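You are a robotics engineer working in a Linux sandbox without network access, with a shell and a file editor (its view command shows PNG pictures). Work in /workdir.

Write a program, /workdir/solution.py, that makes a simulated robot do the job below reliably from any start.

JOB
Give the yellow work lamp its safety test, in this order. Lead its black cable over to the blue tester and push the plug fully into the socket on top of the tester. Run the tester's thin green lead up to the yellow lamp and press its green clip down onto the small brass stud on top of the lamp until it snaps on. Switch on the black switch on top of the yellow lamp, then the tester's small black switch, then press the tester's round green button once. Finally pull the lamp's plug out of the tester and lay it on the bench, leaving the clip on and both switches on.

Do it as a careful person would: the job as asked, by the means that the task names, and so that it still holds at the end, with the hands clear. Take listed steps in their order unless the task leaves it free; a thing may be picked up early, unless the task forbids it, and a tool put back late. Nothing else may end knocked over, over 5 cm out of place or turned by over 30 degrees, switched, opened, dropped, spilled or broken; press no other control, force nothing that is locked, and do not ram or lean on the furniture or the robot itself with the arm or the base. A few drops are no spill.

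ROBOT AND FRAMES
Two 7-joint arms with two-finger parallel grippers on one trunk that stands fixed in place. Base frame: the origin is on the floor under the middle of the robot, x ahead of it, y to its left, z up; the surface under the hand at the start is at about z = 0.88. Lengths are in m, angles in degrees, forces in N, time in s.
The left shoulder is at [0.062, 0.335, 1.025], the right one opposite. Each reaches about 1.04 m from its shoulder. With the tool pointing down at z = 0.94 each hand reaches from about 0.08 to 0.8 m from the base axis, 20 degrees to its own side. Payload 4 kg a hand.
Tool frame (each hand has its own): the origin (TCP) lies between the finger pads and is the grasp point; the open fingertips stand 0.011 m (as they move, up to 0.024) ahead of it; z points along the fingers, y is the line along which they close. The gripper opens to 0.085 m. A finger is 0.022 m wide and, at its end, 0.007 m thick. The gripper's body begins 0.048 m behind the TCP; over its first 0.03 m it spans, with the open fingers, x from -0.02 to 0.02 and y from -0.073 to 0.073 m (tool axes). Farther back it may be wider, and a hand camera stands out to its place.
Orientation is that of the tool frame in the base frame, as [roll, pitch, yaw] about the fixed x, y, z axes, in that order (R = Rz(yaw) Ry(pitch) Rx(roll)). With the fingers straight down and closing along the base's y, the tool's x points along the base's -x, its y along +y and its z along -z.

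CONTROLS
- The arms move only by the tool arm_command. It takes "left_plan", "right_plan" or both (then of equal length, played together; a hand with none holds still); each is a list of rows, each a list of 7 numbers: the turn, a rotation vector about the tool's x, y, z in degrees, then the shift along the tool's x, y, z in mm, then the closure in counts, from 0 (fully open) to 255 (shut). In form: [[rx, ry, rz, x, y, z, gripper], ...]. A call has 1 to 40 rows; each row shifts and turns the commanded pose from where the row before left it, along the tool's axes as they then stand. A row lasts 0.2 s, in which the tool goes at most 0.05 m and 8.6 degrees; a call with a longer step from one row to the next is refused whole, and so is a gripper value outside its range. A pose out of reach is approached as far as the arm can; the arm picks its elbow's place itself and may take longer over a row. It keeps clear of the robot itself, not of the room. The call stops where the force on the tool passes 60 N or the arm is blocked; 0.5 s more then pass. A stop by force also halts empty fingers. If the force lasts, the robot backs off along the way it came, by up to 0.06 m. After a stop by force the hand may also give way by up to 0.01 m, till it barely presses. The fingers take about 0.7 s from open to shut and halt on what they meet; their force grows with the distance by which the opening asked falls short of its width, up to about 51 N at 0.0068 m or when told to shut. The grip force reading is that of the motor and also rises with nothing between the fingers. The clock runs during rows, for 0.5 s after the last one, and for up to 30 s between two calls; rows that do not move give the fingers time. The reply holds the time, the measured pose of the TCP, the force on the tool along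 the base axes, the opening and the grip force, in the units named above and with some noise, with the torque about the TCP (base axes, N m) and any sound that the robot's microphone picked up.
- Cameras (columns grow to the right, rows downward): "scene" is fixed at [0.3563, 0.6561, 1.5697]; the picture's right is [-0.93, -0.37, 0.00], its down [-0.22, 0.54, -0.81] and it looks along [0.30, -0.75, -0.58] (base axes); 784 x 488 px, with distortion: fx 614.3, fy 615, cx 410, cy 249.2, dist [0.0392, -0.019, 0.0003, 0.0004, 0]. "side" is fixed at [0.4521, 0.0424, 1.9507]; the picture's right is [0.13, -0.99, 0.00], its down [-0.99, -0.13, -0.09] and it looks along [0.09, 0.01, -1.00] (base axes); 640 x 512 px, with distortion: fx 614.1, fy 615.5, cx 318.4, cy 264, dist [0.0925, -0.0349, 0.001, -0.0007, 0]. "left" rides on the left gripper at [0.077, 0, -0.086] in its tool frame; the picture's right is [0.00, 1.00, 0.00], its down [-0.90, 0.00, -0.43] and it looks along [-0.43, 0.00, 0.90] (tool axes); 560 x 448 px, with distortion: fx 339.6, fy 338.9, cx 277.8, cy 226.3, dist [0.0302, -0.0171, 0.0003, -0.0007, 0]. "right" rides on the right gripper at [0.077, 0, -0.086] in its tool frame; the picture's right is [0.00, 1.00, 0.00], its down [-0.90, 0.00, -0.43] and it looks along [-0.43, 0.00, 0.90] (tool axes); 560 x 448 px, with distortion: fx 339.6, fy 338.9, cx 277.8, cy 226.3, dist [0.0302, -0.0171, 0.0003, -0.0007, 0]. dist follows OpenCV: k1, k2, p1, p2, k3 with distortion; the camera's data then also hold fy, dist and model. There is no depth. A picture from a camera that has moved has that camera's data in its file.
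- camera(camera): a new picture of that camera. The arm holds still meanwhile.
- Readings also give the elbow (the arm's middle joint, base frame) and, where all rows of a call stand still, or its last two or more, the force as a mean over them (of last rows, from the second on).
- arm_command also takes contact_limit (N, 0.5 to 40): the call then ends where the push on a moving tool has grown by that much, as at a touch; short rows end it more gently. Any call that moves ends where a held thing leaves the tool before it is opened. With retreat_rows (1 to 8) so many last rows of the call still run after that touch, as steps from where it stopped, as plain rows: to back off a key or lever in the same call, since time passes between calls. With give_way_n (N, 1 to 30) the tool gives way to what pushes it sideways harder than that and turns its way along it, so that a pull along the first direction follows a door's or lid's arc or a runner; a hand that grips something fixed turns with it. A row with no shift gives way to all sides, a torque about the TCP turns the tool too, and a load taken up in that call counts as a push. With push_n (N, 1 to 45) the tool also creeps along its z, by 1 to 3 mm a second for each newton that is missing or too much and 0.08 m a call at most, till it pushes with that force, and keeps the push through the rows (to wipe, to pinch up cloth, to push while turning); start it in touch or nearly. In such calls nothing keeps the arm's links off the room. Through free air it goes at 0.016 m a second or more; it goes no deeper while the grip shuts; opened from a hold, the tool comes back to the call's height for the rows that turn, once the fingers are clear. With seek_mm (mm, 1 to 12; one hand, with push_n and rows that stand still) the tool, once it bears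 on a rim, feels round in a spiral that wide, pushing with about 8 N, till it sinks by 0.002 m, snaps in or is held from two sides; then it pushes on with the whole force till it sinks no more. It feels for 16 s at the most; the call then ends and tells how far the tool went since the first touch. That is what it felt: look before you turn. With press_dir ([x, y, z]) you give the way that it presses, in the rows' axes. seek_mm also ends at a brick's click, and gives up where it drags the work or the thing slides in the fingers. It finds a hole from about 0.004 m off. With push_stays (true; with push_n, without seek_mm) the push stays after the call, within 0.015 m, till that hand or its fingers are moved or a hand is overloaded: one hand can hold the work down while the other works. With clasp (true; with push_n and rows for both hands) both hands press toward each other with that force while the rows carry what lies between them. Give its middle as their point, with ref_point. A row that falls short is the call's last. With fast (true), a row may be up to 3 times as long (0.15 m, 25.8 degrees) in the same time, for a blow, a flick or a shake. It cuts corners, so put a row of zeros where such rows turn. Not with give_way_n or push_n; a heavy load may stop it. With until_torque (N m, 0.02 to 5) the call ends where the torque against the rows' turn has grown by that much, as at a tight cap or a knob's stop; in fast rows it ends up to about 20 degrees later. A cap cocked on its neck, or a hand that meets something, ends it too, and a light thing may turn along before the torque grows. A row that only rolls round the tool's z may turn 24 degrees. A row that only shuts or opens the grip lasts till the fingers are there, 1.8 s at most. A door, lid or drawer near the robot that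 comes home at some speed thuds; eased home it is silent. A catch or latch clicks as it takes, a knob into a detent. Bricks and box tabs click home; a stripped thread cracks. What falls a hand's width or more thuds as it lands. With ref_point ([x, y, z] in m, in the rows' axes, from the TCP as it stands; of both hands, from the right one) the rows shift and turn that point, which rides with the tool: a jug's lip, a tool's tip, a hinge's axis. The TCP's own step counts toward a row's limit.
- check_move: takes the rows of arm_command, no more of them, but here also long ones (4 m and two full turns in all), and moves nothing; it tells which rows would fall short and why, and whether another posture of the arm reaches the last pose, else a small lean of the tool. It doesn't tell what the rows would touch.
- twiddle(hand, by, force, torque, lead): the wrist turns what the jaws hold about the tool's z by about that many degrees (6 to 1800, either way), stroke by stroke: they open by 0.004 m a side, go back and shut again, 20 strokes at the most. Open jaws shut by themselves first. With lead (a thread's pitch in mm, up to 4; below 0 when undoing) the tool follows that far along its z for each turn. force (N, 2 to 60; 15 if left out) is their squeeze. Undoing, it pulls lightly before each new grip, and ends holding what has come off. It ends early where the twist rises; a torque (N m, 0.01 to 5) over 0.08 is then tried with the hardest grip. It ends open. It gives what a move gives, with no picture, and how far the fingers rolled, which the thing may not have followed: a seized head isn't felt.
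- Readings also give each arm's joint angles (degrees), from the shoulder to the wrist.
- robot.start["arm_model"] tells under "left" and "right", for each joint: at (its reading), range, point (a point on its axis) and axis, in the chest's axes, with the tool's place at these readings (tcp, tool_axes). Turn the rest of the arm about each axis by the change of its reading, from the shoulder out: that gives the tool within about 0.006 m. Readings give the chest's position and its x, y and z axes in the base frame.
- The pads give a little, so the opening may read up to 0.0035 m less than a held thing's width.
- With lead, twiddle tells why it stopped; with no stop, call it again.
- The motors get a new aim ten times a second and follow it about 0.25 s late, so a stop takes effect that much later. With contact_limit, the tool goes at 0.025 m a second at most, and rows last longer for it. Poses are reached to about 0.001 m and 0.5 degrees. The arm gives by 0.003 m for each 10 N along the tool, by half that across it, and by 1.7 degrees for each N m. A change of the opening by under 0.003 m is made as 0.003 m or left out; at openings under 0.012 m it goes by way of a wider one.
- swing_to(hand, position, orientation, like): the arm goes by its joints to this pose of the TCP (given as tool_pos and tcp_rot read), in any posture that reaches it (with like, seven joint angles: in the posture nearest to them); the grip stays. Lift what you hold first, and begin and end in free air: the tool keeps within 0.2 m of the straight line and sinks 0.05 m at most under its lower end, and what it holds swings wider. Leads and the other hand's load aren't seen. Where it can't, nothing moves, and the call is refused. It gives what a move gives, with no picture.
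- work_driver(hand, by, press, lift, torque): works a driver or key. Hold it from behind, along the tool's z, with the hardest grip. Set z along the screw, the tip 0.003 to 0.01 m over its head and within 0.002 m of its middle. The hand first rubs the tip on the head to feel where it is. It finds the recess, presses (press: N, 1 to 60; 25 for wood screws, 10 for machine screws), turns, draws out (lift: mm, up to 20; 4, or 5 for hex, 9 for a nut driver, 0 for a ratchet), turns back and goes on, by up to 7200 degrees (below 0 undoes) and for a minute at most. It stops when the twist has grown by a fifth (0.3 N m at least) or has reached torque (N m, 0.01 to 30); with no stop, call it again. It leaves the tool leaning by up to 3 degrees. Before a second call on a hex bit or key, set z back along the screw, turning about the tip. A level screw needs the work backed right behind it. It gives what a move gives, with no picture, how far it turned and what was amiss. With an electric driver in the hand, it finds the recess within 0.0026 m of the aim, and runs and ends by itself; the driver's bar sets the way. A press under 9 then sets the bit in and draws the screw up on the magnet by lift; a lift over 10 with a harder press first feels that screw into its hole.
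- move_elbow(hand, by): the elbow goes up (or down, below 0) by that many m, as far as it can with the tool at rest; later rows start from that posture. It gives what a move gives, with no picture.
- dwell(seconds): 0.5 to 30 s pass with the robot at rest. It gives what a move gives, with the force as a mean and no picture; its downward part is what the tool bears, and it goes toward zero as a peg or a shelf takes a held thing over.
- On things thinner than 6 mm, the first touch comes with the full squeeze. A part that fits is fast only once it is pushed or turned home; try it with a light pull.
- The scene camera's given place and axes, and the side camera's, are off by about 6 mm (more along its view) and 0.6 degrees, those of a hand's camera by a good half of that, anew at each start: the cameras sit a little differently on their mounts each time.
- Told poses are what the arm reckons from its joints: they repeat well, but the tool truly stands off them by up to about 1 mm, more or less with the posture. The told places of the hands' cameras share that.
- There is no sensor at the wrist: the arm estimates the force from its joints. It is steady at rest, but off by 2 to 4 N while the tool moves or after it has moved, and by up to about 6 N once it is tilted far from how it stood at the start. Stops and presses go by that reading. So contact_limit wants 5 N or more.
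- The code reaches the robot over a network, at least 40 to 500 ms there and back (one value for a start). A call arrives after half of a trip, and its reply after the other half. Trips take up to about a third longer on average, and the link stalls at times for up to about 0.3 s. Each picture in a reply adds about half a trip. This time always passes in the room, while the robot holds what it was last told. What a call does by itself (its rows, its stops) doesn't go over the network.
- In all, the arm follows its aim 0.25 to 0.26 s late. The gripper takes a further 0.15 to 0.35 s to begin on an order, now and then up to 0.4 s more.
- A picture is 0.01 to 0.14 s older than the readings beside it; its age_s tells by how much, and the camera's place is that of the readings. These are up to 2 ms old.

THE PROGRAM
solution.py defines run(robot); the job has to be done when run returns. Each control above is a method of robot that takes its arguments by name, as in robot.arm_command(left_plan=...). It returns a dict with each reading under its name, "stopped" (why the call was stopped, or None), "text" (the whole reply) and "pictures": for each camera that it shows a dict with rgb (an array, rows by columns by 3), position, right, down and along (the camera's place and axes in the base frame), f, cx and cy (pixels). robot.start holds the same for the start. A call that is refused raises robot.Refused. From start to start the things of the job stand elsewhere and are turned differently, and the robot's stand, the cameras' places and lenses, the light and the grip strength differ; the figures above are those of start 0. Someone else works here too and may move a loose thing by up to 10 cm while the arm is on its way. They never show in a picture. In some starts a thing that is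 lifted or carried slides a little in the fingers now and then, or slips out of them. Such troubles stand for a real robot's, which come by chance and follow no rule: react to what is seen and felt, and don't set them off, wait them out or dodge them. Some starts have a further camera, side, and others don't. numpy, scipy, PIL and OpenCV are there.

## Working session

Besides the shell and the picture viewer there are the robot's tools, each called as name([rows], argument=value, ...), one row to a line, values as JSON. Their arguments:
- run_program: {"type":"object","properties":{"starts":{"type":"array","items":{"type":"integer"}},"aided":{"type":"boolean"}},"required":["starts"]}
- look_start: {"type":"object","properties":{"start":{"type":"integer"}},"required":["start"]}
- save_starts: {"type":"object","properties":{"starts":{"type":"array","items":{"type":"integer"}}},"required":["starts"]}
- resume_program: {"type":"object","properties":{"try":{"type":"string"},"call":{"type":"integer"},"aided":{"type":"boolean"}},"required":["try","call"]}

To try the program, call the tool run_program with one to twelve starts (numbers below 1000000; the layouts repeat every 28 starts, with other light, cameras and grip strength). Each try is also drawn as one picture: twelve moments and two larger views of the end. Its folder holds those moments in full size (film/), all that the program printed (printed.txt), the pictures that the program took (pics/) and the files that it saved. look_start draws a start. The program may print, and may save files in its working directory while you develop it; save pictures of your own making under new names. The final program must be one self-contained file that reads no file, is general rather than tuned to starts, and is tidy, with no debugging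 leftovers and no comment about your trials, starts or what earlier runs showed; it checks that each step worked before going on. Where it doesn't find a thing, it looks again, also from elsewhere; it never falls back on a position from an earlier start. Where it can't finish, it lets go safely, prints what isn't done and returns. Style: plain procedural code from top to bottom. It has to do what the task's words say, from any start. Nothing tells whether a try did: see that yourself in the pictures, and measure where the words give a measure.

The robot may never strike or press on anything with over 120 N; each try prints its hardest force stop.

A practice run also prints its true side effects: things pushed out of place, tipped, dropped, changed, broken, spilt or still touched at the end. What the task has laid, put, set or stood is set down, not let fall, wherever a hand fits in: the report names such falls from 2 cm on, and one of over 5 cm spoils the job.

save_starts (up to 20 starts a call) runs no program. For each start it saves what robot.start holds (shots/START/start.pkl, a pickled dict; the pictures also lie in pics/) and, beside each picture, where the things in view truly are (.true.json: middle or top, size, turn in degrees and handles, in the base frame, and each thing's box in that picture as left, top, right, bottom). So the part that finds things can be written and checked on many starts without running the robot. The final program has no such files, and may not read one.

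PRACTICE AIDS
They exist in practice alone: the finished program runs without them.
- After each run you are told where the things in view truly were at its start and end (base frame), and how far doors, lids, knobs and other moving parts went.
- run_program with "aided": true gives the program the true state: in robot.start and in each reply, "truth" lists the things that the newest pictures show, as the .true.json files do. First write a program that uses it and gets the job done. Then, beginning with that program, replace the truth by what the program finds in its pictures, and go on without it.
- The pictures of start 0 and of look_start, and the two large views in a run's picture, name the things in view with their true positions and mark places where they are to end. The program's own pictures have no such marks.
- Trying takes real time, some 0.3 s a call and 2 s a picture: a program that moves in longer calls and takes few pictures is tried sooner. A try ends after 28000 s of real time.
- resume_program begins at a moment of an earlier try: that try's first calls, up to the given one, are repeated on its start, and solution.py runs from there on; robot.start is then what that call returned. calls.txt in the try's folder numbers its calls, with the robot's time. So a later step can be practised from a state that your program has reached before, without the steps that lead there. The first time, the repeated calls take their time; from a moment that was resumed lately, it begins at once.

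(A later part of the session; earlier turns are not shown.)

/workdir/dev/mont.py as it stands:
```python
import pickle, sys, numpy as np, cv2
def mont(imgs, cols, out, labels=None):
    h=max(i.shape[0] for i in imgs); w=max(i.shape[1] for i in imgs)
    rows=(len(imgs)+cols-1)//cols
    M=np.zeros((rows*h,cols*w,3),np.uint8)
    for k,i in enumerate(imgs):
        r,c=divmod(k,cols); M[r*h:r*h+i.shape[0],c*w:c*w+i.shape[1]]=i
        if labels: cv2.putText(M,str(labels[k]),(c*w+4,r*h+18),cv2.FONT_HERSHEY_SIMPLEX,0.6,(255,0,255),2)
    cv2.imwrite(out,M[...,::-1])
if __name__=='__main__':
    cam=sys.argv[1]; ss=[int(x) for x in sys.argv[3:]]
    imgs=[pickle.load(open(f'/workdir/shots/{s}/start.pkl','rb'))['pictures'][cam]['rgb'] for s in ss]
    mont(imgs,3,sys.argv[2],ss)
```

```bash
cd /workdir; cat dev/parts/80_steps.py dev/parts/99_run.py; cat dev/trace.py; cat dev/lg.sh dev/res.sh dev/rv.py
```

```text
# ---------------------------------------------------------------- the steps of the test

def above_home(pose):
    return pose[2, 3] - placed(known["tester"], PLUG_HOME)[2]


def seated(pose):
    return min((goal for goal, _ in socket_goals()), key=lambda goal: turn_between(goal, pose))


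def push_plug_home(hand):
    """Pushes the held plug down into the socket, feeling for the holes if its pins stand on the face."""
    listen()
    move(hand, shifted(aim(hand), -(above_home(held_pose(hand)) + 0.002) * UP), pace=0.002, contact_limit=8)
    if above_home(held_pose(hand)) > 0.0135:
        press(hand, 15, seek_mm=6)
    press(hand, 25)
    if above_home(held_pose(hand)) > 0.0115 and not heard("snap"):
        return False
    press_till_snap(hand, (45,))
    known["plug"] = held_pose(hand)
    let_go(hand, known["grip width"] + 0.016)
    return True


def insert_plug(hand):
    """Takes the held plug to the socket, lines it up with the help of the other hand's camera and pushes it in."""
    goal = best_goal(hand, "plug", socket_goals()) if known["firm"] else None
    if not (lift(hand) and lead_round_lamp(hand, socket_goals()[0][0] if goal is None else goal)) or goal is None:
        return False
    for aside in (0.0, 0.0, 0.004, -0.004):
        if not carry(hand, "plug", shifted(goal, 0.042 * UP)):
            return False
        closing = measured(hand)[:3, 1]
        side = look_at(other_hand(hand), held_pose(hand)[:3, 3], 0.24, lambda ways: 4 * (1 - np.abs(ways @ closing)))
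        check_hold(hand, "plug", [view for view in (take_picture(hand), side) if view])
        above = shifted(goal, 0.024 * UP + aside * np.cross(closing, UP))
        settle_at(hand, above @ inverse(known["hold"]))
        if not holds(hand):
            return False
        if push_plug_home(hand):
            return True
        move(hand, shifted(aim(hand), 0.03 * UP), pace=0.01)
    return False


def look_at_plug():
    """Checks on the plug in the socket with both hands' cameras, from where they are, or else looks for it."""
    views = [take_picture(hand) for hand in HANDS]
    if heard("snap") and socket_is_filled(views):
        return True
    pose, share = fit(views, SHAPES["plug"], known["plug"], (0.003, 0.003, 0.006, 4, 4, 4), (16, 10, 6, 3, 2))
    if share < 0.3:
        return socket_is_filled(views) or find_loose("plug")
    known["plug"] = pose
    return True


def hover_over(top, leave_out):
    """Brings shut fingertips over a point; gives the hand and the pose in which they touch it."""
    poses = np.array([backed(tool_pose(top, heading, tilt), tip_reach(0))
                      for heading in range(-90, 91, 15) for tilt in (0, 10, 20)])
    choices = []
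    for hand in HANDS:
        costs = awkwardness(hand, poses, 0.0, None, leave_out + ("other arm",)) + angle_between(poses[:, :3, 2], -UP) / 20
        costs += distance_between(poses, aim(hand)) + turn_between(poses, aim(hand)) / 200
        costs += (angle_between(poses[:, :3, 0], (1, 0, 0)) / 90) ** 2
        choices += [(cost, hand, pose) for cost, pose in zip(costs, poses) if np.isfinite(cost)]
    for _, hand, pose in sorted(choices, key=lambda choice: choice[0])[:4]:
        park(other_hand(hand))
        want_fingers(hand, 0)
        if travel(hand, shifted(pose, 0.05 * UP)):
            return hand, pose
    return None, None


def press_on_plug():
    """Presses a plug that stands in the socket down with the fingertips."""
    hand, touch = hover_over(placed(known["plug"], PLUG_HALF * UP), ("plug", "socket"))
    if hand:
        move(hand, shifted(touch, 0.01 * UP), pace=0.015)
        move(hand, shifted(touch, -0.02 * UP), pace=0.003, contact_limit=10)
        press_till_snap(hand, (25, 45))
        move(hand, shifted(aim(hand), 0.07 * UP), pace=0.02)


def plug_in():
    """The plug is home once it snaps in, or when it looks home and hard presses bring no snap."""
    presses = 0
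    for _ in range(9):
        if plug_in_socket():
            press_on_plug()
            presses += 1
        elif not find_loose("plug"):
            return False
        elif not plug_in_socket():
            hand = take_hold("plug", socket_goals())
            if hand and not insert_plug(hand):
                put_away(hand, "plug")
        if plug_in_socket() and not look_at_plug():
            return False
        if plug_in_socket() and (heard("snap") or presses > 2 and above_home(known["plug"]) < 0.002):
            known["plug"] = seated(known["plug"])
            return True
    return False


def stud_goals():
    """The clip's poses on the stud; its lead had better leave toward the tester and clear of the switch."""
    home = placed(known["lamp"], CLIP_HOME)
    to_tester, to_switch = bearing(placed(known["tester"], LEAD_START) - home), bearing(-known["lamp"][:3, 0])
    return [(frame(turn(UP, lead + 90), home), (wrapped(lead - to_tester) / 100) ** 2 + 2 * (abs(wrapped(lead - to_switch)) < 50))
            for lead in range(0, 360, 20)]


def snap_clip(hand):
    """Takes the held clip to the stud and presses till it snaps."""
    for _ in range(2):
        view = holds(hand) and check_lamp(hand, load_of("clip", known["hold"]))
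        goal = best_goal(hand, "clip", stud_goals()) if view and holds(hand) else None
        if goal is None or not carry(hand, "clip", shifted(goal, 0.02 * UP)):
            return False
        check_hold(hand, "clip", [take_picture(hand)])
        settle_at(hand, shifted(goal, 0.008 * UP) @ inverse(known["hold"]))
        listen()
        move(hand, shifted(aim(hand), -0.02 * UP), pace=0.002, contact_limit=6)
        touches = holds(hand) and abs(held_pose(hand)[2, 3] - goal[2, 3]) < 0.011
        if touches and not press_till_snap(hand, (18, 30)):
            press(hand, 20, seek_mm=4)
            press_till_snap(hand, (45,))
        if heard("snap"):
            known["clip"] = goal
            let_go(hand, BARREL + 0.016)
            return True
        move(hand, shifted(aim(hand), 0.03 * UP), pace=0.01)
    return False


def clip_is_on(view):
    pose, share = fit([view], SHAPES["clip"], known["clip"], (0.002, 0.002, 0.002, 2, 2, 20), (12, 8, 5, 3, 2))
    return share > 0.3 and distance_between(pose, known["clip"]) < 0.008


def clip_on():
    hand = nearer_hand(known["lamp"][:3, 3])
    park(other_hand(hand))
    check_lamp(hand)
    for _ in range(5):
        if not find_loose("clip"):
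            return False
        if heard("snap") and np.linalg.norm(known["clip"][:3, 3] - placed(known["lamp"], CLIP_HOME)) < 0.006:
            known["clip is on"] = True
            return True
        hand = take_hold("clip", stud_goals())
        if hand is None:
            continue
        if not (lift(hand) and snap_clip(hand)):
            put_away(hand, "clip")
        elif clip_is_on(take_picture(hand)):
            known["clip is on"] = True
            return True
    return False


def pivot_of(name):
    """The frame at a switch's pivot: the lever turns about x, and toward y for on."""
    if name == "lamp":
        return known["lamp"] @ frame(position=LAMP_PIVOT)
    return known["tester"] @ frame(turn(UP, -90), TESTER_PIVOT)


def switch_strokes(name):
    """Ways to grip a lever and turn it over that keep off the case under it, as tool poses, and a cost for each."""
    corners = [(x, y, tip_reach(0.02), 0.0015) for x in (-0.011, 0.011) for y in (-0.019, 0.019)]
    balls = np.vstack([corners, hand_balls(0.022)])
    case = [named_boxes()["lamp head" if name == "lamp" else "tester"]]
    strokes, costs = [], []
    for around, lean, end in itertools.product(range(0, 360, 15), range(-90, 91, 6), (-15, -5)):
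        leans = pivot_of(name) @ np.array([frame(turn((1, 0, 0), angle)) for angle in np.linspace(30, end, 4)])
        for height in np.arange(0.012, 0.0211, 0.001):
            stroke = leans @ grip_pose((0, 0, height), around, lean, 0.007, 0.01)
            stroke = np.array([backed(stroke[0], 0.035), *stroke, backed(stroke[-1], 0.02)])
            centres = balls[:, :3] @ stroke[:, :3, :3].transpose(0, 2, 1) + stroke[:, None, :3, 3]
            if (room_at(centres, case) > balls[:, 3]).all():
                strokes.append(stroke)
                costs.append(100 * height + abs(math.sin(math.radians(2 * around))) / 2 + (end + 15) / 5)
                break
    return inverse(pivot_of(name)) @ np.array(strokes), np.array(costs)


def turn_lever(hand, name, stroke):
    """Grips the lever and turns it about its pivot, which neither pushes nor tips what it sits on."""
    want_fingers(hand, 0.022)
    if not travel(hand, pivot_of(name) @ stroke[0]):
        return False
    if name == "lamp":
        pose, share = fit([take_picture(hand)], SHAPES["lamp"], known["lamp"], (0.002, 0.002, 0.0002, 0.1, 0.1, 1))
        if share < 0.3:
            return False
        place_lamp(pose, [])
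    poses = pivot_of(name) @ stroke
    if not np.isfinite(trace(hand, [poses[1:]], 0.022, None, (f"{name} switch", "lamp head", "tester"))[0]):
        return False
    listen()
    if move(hand, poses[1], pace=0.005, contact_limit=8):
        set_fingers(hand, 0)
        if 0.005 < opening(hand) < 0.02:
            move(hand, *poses[2:5], pace=0.015)
        set_fingers(hand, 0.022)
    forget_strain(hand)
    move(hand, backed(aim(hand), 0.02), pace=0.015)
    return switch_is_on(take_picture(hand), pivot_of(name)) or heard("click")


def switch_on(name):
    strokes, stroke_costs = switch_strokes(name)
    tried = {hand: np.zeros(len(strokes)) for hand in HANDS}
    for attempt in range(5):
        if attempt and name == "lamp":
            view = check_lamp(nearer_hand(known["lamp"][:3, 3]))
            if view and switch_is_on(view, pivot_of(name)):
                return True
        poses = pivot_of(name) @ strokes
        costs = {}
        for hand in HANDS:
            cost = awkwardness(hand, poses.reshape(-1, 4, 4), 0.022, None, (f"{name} switch", "lamp head" if name == "lamp" else "tester", "other arm"))
            costs[hand] = cost.reshape(len(poses), -1).mean(axis=1) + stroke_costs + tried[hand]
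            costs[hand] += distance_between(poses[:, 0], aim(hand)) + turn_between(poses[:, 0], aim(hand)) / 200
        hand = min(HANDS, key=lambda hand: costs[hand].min())
        best = np.argmin(costs[hand])
        if not np.isfinite(costs[hand][best]):
            return False
        park(other_hand(hand))
        if turn_lever(hand, name, strokes[best]):
            return True
        tried[hand] += 2 * (turn_between(strokes[:, 1], strokes[best, 1]) < 25)
    return False


def display(hand):
    """What the tester's display shows, as a unit vector of grey values."""
    view, steps = take_picture(hand), np.linspace(-1, 1, 60)
    points = placed(known["tester"], DISPLAY + grid(0.016 * steps, 0.045 * steps, 0.0))
    grey = sample(cv2.GaussianBlur(view["rgb"][..., 1], (0, 0), 1.5), project(view, points)).ravel()
    return unit(grey - grey.mean())


def run_test():
    """Presses the button once and waits till the display changes again, at the test's end."""
    hand, touch = hover_over(placed(known["tester"], BUTTON), ("button", "tester"))
    if hand is None:
        return False
    ready = display(hand)
    for limit in (12, 25, 40):
        listen()
        move(hand, shifted(touch, 0.01 * UP), pace=0.015)
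        move(hand, shifted(touch, -0.02 * UP), pace=0.003, contact_limit=limit)
        move(hand, shifted(touch, 0.05 * UP), pace=0.02)
        running = display(hand)
        if heard("click") or running @ ready < 0.8:
            for _ in range(6):
                call("dwell", seconds=2)
                if display(hand) @ running < 0.8:
                    break
            return True
    return False


def pull_plug(hand):
    """Pulls the gripped plug straight up; tells whether it came out and is still held."""
    start = aim(hand)
    if move(hand, shifted(start, 0.024 * UP), pace=0.003):
        move(hand, shifted(start, 0.055 * UP), pace=0.008)
    forget_strain(hand)
    return holds(hand) and above_home(held_pose(hand)) > 0.03


def plug_on_bench():
    return known["plug"][2, 3] < BENCH_Z + 0.037


def unplug():
    """Takes the plug to the bench; one that was set down there may well tip against something black and not show."""
    known["cable"] = np.zeros((0, 3))
    for _ in range(6):
        in_socket = plug_in_socket()
        hand = take_hold("plug", [])
        if hand and (pull_plug(hand) if in_socket else lift(hand)):
            check_hold(hand, "plug", [take_picture(hand)])
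            if lay_down(hand, "plug"):
                if not look_closely("plug", known.pop("plug")[:3, 3], 0.62, 0.15) or plug_on_bench():
                    return True
                continue
        elif hand:
            known["tried"].append((hand, aim(hand)))
            known["plug"] = held_pose(hand) if holds(hand) else known["taken from"]
            let_go(hand, known["grip width"] + SPARE)
        if not find_loose("plug"):
            return False
        if plug_on_bench():
            return True
    return False


def get_ready():
    for hand in HANDS:
        if measured(hand)[2, 3] < 1.2:
            move(hand, shifted(measured(hand), 0.07 * UP))
        swing_to_rest(hand)
    for shift in (0.0, 0.05, -0.05):
        survey(shift)
        if "lamp" in known and find_tester():
            return True
    return False


def still_set():
    """Whether the clip and both switches have stayed on."""
    hand = nearer_hand(placed(known["tester"], TESTER_PIVOT))
    park(other_hand(hand))
    tester = look_at(hand, placed(known["tester"], TESTER_PIVOT), 0.24, from_above, unseen=("tester switch",))
    hand = nearer_hand(known["lamp"][:3, 3])
    park(other_hand(hand))
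    lamp = check_lamp(hand)
    if not (tester and lamp):
        return False
    return clip_is_on(lamp) and switch_is_on(lamp, pivot_of("lamp")) and switch_is_on(tester, pivot_of("tester"))


def clear_away():
    """Lays down whatever is still held and takes both hands out of the way."""
    for hand in HANDS:
        if holds(hand):
            lay_down(hand, known["held"])
    for hand in HANDS:
        park(hand)


def run(robot):
    start = robot.start
    known.clear()
    known.update({"robot": robot, "reading": start, "model": start["arm_model"],
                  "chest": np.array(start["chest position"]), "random": np.random.default_rng(0),
                  "fixed cameras": [camera for camera in start["pictures"] if camera not in HANDS],
                  "closure": dict.fromkeys(HANDS, 0), "grip width": OPEN, "mount error": {}, "gain": {},
                  "sounds": [], "tried": [], "clip is on": False})
    known["aim"] = {hand: measured(hand) for hand in HANDS}
    steps = [("find the tester and the lamp", get_ready),
             ("plug the lamp into the tester", plug_in),
             ("snap the clip onto the stud", clip_on),
             ("switch the lamp on", lambda: switch_on("lamp")),
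             ("switch the tester on", lambda: switch_on("tester")),
             ("press the test button", run_test),
             ("unplug the lamp and lay the plug on the bench", unplug),
             ("see that the clip and both switches are still on", still_set)]
    try:
        while steps and steps[0][1]():
            print("Done:", steps.pop(0)[0])
    except (robot.Refused, ArithmeticError, LookupError, ValueError, cv2.error) as trouble:
        print("Giving up:", repr(trouble))
    for words, _ in steps:
        print("Not done:", words)
    clear_away()


# ---- development tracing
import pickle, time as _time, builtins, traceback
_LINES = []
def _log(*a): _LINES.append(" ".join(map(str, a)))
def print(*a): _log(*a); builtins.print(*a)
LOG = {"views": [], "depth": 0}
def _short(x):
    if isinstance(x, np.ndarray) and x.shape == (4, 4):
        return f"[{np.round(x[:3, 3] * 1000, 1).tolist()} {np.round(Rotation.from_matrix(x[:3, :3]).as_euler('xyz', degrees=True), 1).tolist()}]"
    if isinstance(x, np.ndarray): return str(np.round(x, 3).tolist()) if x.size < 7 else f"arr{x.shape}"
    if isinstance(x, dict): return f"v{x.get('id')}" if 'rgb' in x else 'dict'
    if isinstance(x, (list, tuple)): return "(" + ",".join(_short(y) for y in x[:3]) + (f"..{len(x)})" if len(x) > 3 else ")")
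    if isinstance(x, float): return f"{x:.3f}"
    return 'fn' if callable(x) else str(x)
def _say(*a): _log(f"{known['reading']['time_s']:6.1f}", "  " * LOG["depth"], *a)
def _wrap(name, enter=True):
    f = globals()[name]
    def g(*a, **k):
        if enter: _say(name, *[_short(x) for x in a]); LOG["depth"] += 1
        t = _time.process_time()
        try: r = f(*a, **k)
        finally:
            if enter: LOG["depth"] -= 1
        if not (name == 'fit' and LOG.get('quiet')):
            _say(name, *([] if enter else [_short(x) for x in a if not (isinstance(x, tuple) and len(x) in (3, 6))][:3]), "->", _short(r), *([f"cpu {_time.process_time() - t:.1f}"] if _time.process_time() - t > 0.5 else []))
        return r
    globals()[name] = g
_pose_in = pose_in
def pose_in(*a):
    LOG['quiet'] = True
    try: return _pose_in(*a)
    finally: LOG['quiet'] = False
for _n in "check_hold swing_elbow_in close_on still_set pull_plug map_cable survey find_tester find_lamp find_loose check_lamp take_hold lay_down insert_plug push_plug_home snap_clip turn_lever lead_round_lamp switch_on run_test press_on_plug put_away unplug".split(): _wrap(_n)
for _n in "fit pose_in likely_places plan_carry best_goal switch_is_on socket_is_filled clip_is_on stud_evidence cable_near travel".split(): _wrap(_n, False)
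_move = move
def move(hand, *poses, **k):
    q = joints(hand)[None]; a = arm_chain(hand, q)[0][0]
    if len(poses) == 3 and 'contact_limit' not in k:
        for p in poses:
            for g in between(a, p, np.arange(1, 16) / 15): q = step_joints(hand, q, g[None], 3)
            a = p
    r = _move(hand, *poses, **k)
    if len(poses) == 3 and 'contact_limit' not in k:
        e = np.linalg.norm(arm_chain(hand, q)[1][0, 3] - arm_chain(hand, joints(hand)[None])[1][0, 3])
        if e > 0.03: _say('ELBOW OFF', round(e, 3), 'predicted', np.round(q[0]).astype(int).tolist())
    return r
_display = display
def display(hand):
    d = _display(hand); _say('display', round(float(d @ LOG.get('d', d)), 2)); LOG['d'] = d; return d
class _Spy:
    def __init__(self, robot): self.r = robot; self.Refused = robot.Refused; self.start = robot.start; self.n = 0
    def __getattr__(self, name):
        def call(**k):
            self.n += 1
            r = getattr(self.r, name)(**k)
            if name == 'camera':
                LOG['truth'] = r.get('truth', []); return r
            hs = [h for h in HANDS if h + '_plan' in k or k.get('hand') == h] or ['left']; h = hs[0]
            extra = [l[:60] for l in r['text'].split('\n') if l and not l.startswith(('left_', 'right_', 'left joints', 'right joints', 'chest', 'time_s', 'stops so'))]
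            _log(f"{r['time_s']:6.1f}", "  " * LOG["depth"], f"#{self.n}", name[:5], ''.join(x[0].upper() for x in hs), len(k.get(h + '_plan', [])), {a: b for a, b in k.items() if a in ('push_n', 'seek_mm', 'contact_limit')} or '',
                  np.round(np.array(r[h + '_tool_pos']) * 1000, 1).tolist(), r[h + '_tcp_rot'], 'q', np.round(r[h + '_joint angles']).astype(int).tolist(), 'F', r[h + '_wrist_force'], 'w', r[h + '_width'], extra or '')
            return r
        return call
_take_picture = take_picture
def take_picture(camera):
    v = _take_picture(camera); v['id'] = known['robot'].n; v['truth'] = LOG.get('truth'); LOG['views'].append(v)
    ts = [f"{t['name'].split()[-1]} {t['centre']} y{t.get('yaw')} t{t.get('tilt')}" for t in v['truth'] or [] if t['name'] in ('yellow task lamp plug', 'green earth clip', 'yellow task lamp')]
    _say(f"#{v['id']} pic", camera, *(ts if LOG['depth'] != 1 or 'tester' in known else []))
    return v
_run = run
def run(robot):
    try: _run(_Spy(robot))
    finally:
        open('trace.txt', 'w').write("\n".join(_LINES) + "\n")
        keep = lambda v: {k: x for k, x in v.items() if k not in ('black', 'yellow', 'green', 'blue', 'red', 'rgb')}
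        pickle.dump({'views': [keep(v) for v in LOG['views']], 'known': {k: x for k, x in known.items() if k not in ('robot', 'survey', 'reading')}}, open('views.pkl', 'wb'))
#!/bin/bash
# lg.sh rundir from to : compact log between two times
d=$1; f=$d/trace.txt; [ -f $f ] || f=$d/printed.txt
awk -v a=${2:-0} -v b=${3:-9999} '($1+0>=a && $1+0<=b) || /^(Done|Not|Trace)/' $f | grep -v "travel .*-> True\|likely_places\|stud_contrast" | sed -e 's/  */ /g; s/, /,/g; s/lamp \[[^]]*\] y[-0-9.]* t0 //; s/stopped in row/STOP/; s/: the force on the tool.*//; s/(([^)]*),([^)]*)\(,([^)]*)\)*\(\.\.[0-9]*\)*)/G/; s/\.0\([],]\)/\1/g' | cut -c1-${W:-190}
#!/bin/bash
# res.sh 017 : one line per run
for d in /workdir/runs/$1_*; do echo "$(basename $d) t=$(grep -a '^ *[0-9]' $d/trace.txt | tail -1 | awk '{print $1}') done=$(grep -c '^Done' $d/trace.txt) grips=$(grep -c 'close_on ->' $d/trace.txt) surveys=$(grep -c 'survey ->' $d/trace.txt) levers=$(grep -c 'turn_lever ->' $d/trace.txt) stops=$(grep -c 'passed\|blocked' $d/trace.txt) $(grep -a 'Giving' $d/trace.txt)"; done
"""python3 dev/rv.py RUN out.png id id ...   (ids = #numbers of the trace)"""
import sys,glob,cv2,os,pickle
sys.path.insert(0,'/workdir/dev')
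from mont import mont
def rundir(r):
    return r if os.path.isdir(str(r)) else glob.glob(f'/workdir/runs/{int(r):03d}_*')[0]
def load_run(r):
    d=rundir(r); D=pickle.load(open(f'{d}/views.pkl','rb'))
    fs=[f for f in sorted(glob.glob(f'{d}/pics/*.png')) if not os.path.basename(f).startswith('000')]
    fs=fs[len(fs)-len(D['views']):]
    V={}
    for v,f in zip(D['views'],fs):
        assert v['camera'] in f,(v['id'],f)
        v['file']=f; V[v['id']]=v
    return V,D['known']
def rgb(v):
    if 'rgb' not in v: v['rgb']=cv2.imread(v['file'])[...,::-1].copy()
    return v
if __name__=='__main__':
    V,_=load_run(sys.argv[1]); ids=[int(a) for a in sys.argv[3:]] or list(V)
    cols=2 if len(ids)<=4 else 3 if len(ids)<=9 else 4
    mont([rgb(V[i])['rgb'] for i in ids],cols,sys.argv[2],[f"{i} {V[i]['camera']}" for i in ids])
```

```bash
cd /workdir; W=230 dev/lg.sh runs/017_start19 215 400 | head -90; python3 dev/rv.py runs/017_start19 /tmp/a.png 116 123 125 127
```

```text
Done: find the tester and the lamp
Done: plug the lamp into the tester
Done: snap the clip onto the stud
Done: switch the lamp on
Done: switch the tester on
 217.4 #100 arm_c R 12 {'contact_limit': 12} [518.1,-88.5,969.1] [-179.8,0.2,0.1] q [16,33,-20,77,11,72,-36] F [-1.8,-1.3,1.8] w 0.0 ['heard: click','STOP 9 (right hand)
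 219.0 #101 arm_c R 4 [519.2,-89.3,1020.1] [179.8,-0.1,0.1] q [17,32,-20,70,10,80,-35] F [-0.5,1.6,1] w 0.0 
 219.0 #102 pic right plug [0.55,-0.195,0.979] y90.0 t0 clip [0.691,0.035,1.071] y-115.0 t0
 219.0 display 0.58
 222.2 #103 dwell L 0 [421.3,360.8,1270] [179.8,-35,0.2] q [11,-17,12,89,2,72,2] F [0.8,1.3,2.8] w 0.0223 
 222.2 #104 pic right plug [0.55,-0.195,0.979] y90.0 t0 clip [0.691,0.035,1.071] y-115.0 t0
 222.2 display 0.68
 222.2 run_test -> True
Done: press the test button
 222.2 unplug
 222.2 take_hold plug ()
 222.2 plan_carry plug () -> G cpu 0.8
 225.6 #105 arm_c R 5 [537.2,-193.7,1054.6] [179.7,-9.9,-0.1] q [5,20,-18,82,11,70,-25] F [-0.4,-0.7,0.6] w 0.0581 
 225.6 swing_elbow_in right
 227.4 #106 swing R 0 [536.8,-193.5,1055.8] [179.7,-9.9,-0.1] q [17,19,-1,82,4,69,-19] F [-0.9,-0.3,-0.7] w 0.0581 
 229.1 #107 swing R 0 [536.9,-193.5,1055.9] [179.7,-9.9,-0.1] q [28,19,15,83,-2,69,-14] F [-1.2,0.8,-0.4] w 0.0581 
 231.0 #108 swing R 0 [537.1,-193.7,1055.2] [179.7,-9.9,-0.1] q [43,21,36,83,-11,70,-7] F [-2.2,0,-0.1] w 0.0581 
 232.6 #109 swing R 0 [537.5,-193.3,1055.6] [179.7,-9.9,-0.1] q [51,23,50,83,-17,72,-1] F [-1.2,0.2,-0.9] w 0.0581 
 234.3 #110 swing R 0 [536.6,-193.2,1055.4] [179.7,-9.9,-0.1] q [60,29,67,84,-27,75,8] F [0.2,-0.8,0.2] w 0.0581 
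 234.3 swing_elbow_in -> None
 234.3 close_on right plug [[0,2.2,12.5] [180,-10,-90]] 0.036
 234.3 #111 pic right plug [0.55,-0.195,0.979] y90.0 t0 clip [0.691,0.035,1.071] y-115.0 t0
 234.3 socket_is_filled (v111) -> True
 238.2 #112 arm_c R 13 {'contact_limit': 12} [546.4,-193.6,1003] [-180,-9.8,-0.2] q [57,32,64,89,-31,68,10] F [-1.2,-0.4,6.2] w 0.0583 
 239.9 #113 arm_c R 1 [545.8,-195,1000.5] [179.8,-9.6,-0.3] q [57,32,65,89,-31,68,11] F [-4.5,-1.6,0.8] w 0.036 
 239.9 close_on -> True
 239.9 take_hold -> right cpu 1.2
 239.9 pull_plug right
 242.7 #114 arm_c R 10 [547.4,-192.9,1025] [179.9,-10,-0.2] q [57,31,65,86,-30,71,10] F [-0.3,1.3,-1.5] w 0.036 ['heard: pop']
 244.4 #115 arm_c R 5 [547.3,-193.2,1056.2] [179.9,-9.9,-0.2] q [57,30,66,82,-28,76,8] F [-1,3,-3.1] w 0.036 
 244.4 pull_plug -> True
 244.4 #116 pic right plug [0.552,-0.193,1.034] y90.0 t1 clip [0.691,0.035,1.071] y-115.0 t0
 244.4 check_hold right plug (v116)
 244.4 fit (v116) [[547.3,-193.2,1056.2] [179.9,-9.9,-0.2]] (10,6,3..4) -> ([[548.4,-192.5,1056] [-179.9,-11.3,0.1]],0.465)
 244.4 fit (v116) [[547.3,-193.2,1056.2] [179.9,-9.9,-0.2]] -> ([[548.1,-192.5,1056.2] [-179.9,-12.9,0.2]],0.475)
 244.4 check_hold -> None
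 244.4 lay_down right plug
 244.4 best_goal right plug G -> [[698.9,-83.9,910.6] [0,0,135]]
 248.9 #117 arm_c R 14 [696.8,-85.9,942.9] [179.8,-8.5,44.8] q [34,55,46,47,-42,82,42] F [-0.3,0.6,0] w 0.036 
 250.8 #118 move_ R 0 [697.2,-86.5,942.9] [179.8,-8.5,44.7] q [27,52,21,46,-21,77,34] F [-2,0.2,-2] w 0.036 
 253.5 #119 arm_c R 17 {'contact_limit': 6} [697.6,-86,924.5] [179.8,-8.4,44.7] q [27,52,21,48,-21,74,34] F [-1.2,0.2,0.6] w 0.036 ['STOP 10 (right hand)
 254.9 #120 arm_c R 1 [697.6,-86.1,924.6] [179.8,-8.4,44.8] q [27,52,21,48,-21,74,34] F [-0.9,0.2,0.3] w 0.0576 
 256.9 #121 arm_c R 6 [692.6,-91.5,983.7] [179.8,-8.4,44.8] q [26,50,21,42,-20,82,33] F [-1.6,0.3,-2.4] w 0.0576 
 256.9 lay_down -> True
 258.7 #122 arm_c R 4 [668.2,-114.4,1004.1] [-180,-20.1,44.8] q [24,36,18,68,-24,62,42] F [1,0.4,-0.6] w 0.0852 
 258.7 #123 pic right plug [0.651,-0.072,0.954] y-158.0 t68 clip [0.691,0.035,1.071] y-115.0 t0
 261.8 #124 arm_c R 7 [677.2,-164.6,970.1] [-179.9,-50.2,74.8] q [-17,45,-19,77,-44,57,103] F [1.6,0.6,-1.3] w 0.0852 
 261.8 ELBOW OFF 0.031 predicted [-11,44,-9,77,-51,61,107]
 261.8 #125 pic right plug [0.657,-0.133,0.929] y-173.0 t85 clip [0.691,0.035,1.071] y-115.0 t0
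 261.8 pose_in (v123,v125) plug [0.66,-0.165,0.96] -> ([[657,-162.1,966.2] [54.1,-16.5,-87.8]],0.237) cpu 0.9
 261.8 pose_in (v123,v125) plug [0.725,-0.015,0.96] -> ([[731.3,6.2,940.7] [40,-0.2,-138.1]],0.185) cpu 0.8
 261.8 pose_in (v123,v125) plug [0.655,-0.135,0.911] -> ([[650.4,-141.4,933.3] [5.3,17,-179.3]],0.197) cpu 0.9
 261.8 socket_is_filled (v123,v125) -> False
 261.8 unplug -> True cpu 5.1
Done: unplug the lamp and lay the plug on the bench
 261.8 still_set
 268.1 #126 arm_c R 9 [506.8,-76.9,1073.2] [179.9,-20,74.8] q [13,19,-9,82,-14,68,57] F [1.8,0.1,1] w 0.0852 
 268.1 #127 pic right plug [0.616,-0.077,0.957] y-144.0 t45 clip [0.691,0.035,1.071] y-115.0 t0
 272.4 #128 arm_c R 13 [418.4,-361.3,1268.8] [-179.6,-35.1,0] q [-7,-16,2,89,-5,72,9] F [-0.8,-0.3,0.3] w 0.0852 
 272.4 check_lamp left
 276.4 #129 arm_c L 13 [659.5,60.6,1155.2] [-180,-30.2,0.3] q [31,29,-1,55,17,70,-34] F [0.5,1.5,2.5] w 0.0223 
 276.4 #130 pic left plug [0.616,-0.077,0.957] y-144.0 t45 clip [0.691,0.035,1.071] y-115.0 t0
 276.4 fit (v130) [[720.2,59.7,880] [-0,-0,-135.3]] -> ([[721.7,60.7,880] [-0,-0,-139.7]],0.938)
 276.4 check_lamp -> v130
 276.4 fit (v130) [[691.2,34.8,1071] [-0,-0,-114.4]] (12,8,5..5) -> ([[691.1,35.1,1070.8] [-0.4,0.5,-114.6]],0.944)
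 276.4 clip_is_on v130 -> True
 276.4 fit (v130) [[721.7,60.7,1051] [30,-0,-139.7]] (4,2) -> ([[721.7,60.7,1051] [30,-0,-139.7]],0.000)
 276.4 fit (v130) [[721.7,60.7,1051] [-30,-0,-139.7]] (4,2) -> ([[721.9,60.9,1051] [-29.8,-0,-139.7]],0.985)
 276.4 switch_is_on v130 [[721.7,60.7,1051] [-0,-0,-139.7]] -> True
 276.4 fit (v127) [[518.9,-33.8,940.5] [30,-0.1,-90]] (4,2) -> ([[518.9,-33.8,940.5] [30,-0.1,-90]],0.000)
 276.4 fit (v127) [[518.9,-33.8,940.5] [-30,-0.1,-90]] (4,2) -> ([[518.9,-34.2,940.6] [-30.1,0.1,-90.1]],0.887)
 276.4 switch_is_on v127 [[518.9,-33.8,940.5] [0,-0.1,-90]] -> True
 276.4 still_set -> True cpu 1.4
Done: see that the clip and both switches are still on
 280.8 #131 arm_c L 13 [421.3,361.1,1270] [179.9,-35.1,0.2] q [16,-17,15,89,5,72,0] F [0.7,2.4,3.6] w 0.0223 
 282.9 #132 swing L 0 [420.4,359.8,1269.7] [-180,-35.1,0.2] q [-7,-16,2,89,-5,73,8] F [-2,1,2.3] w 0.0223 
```

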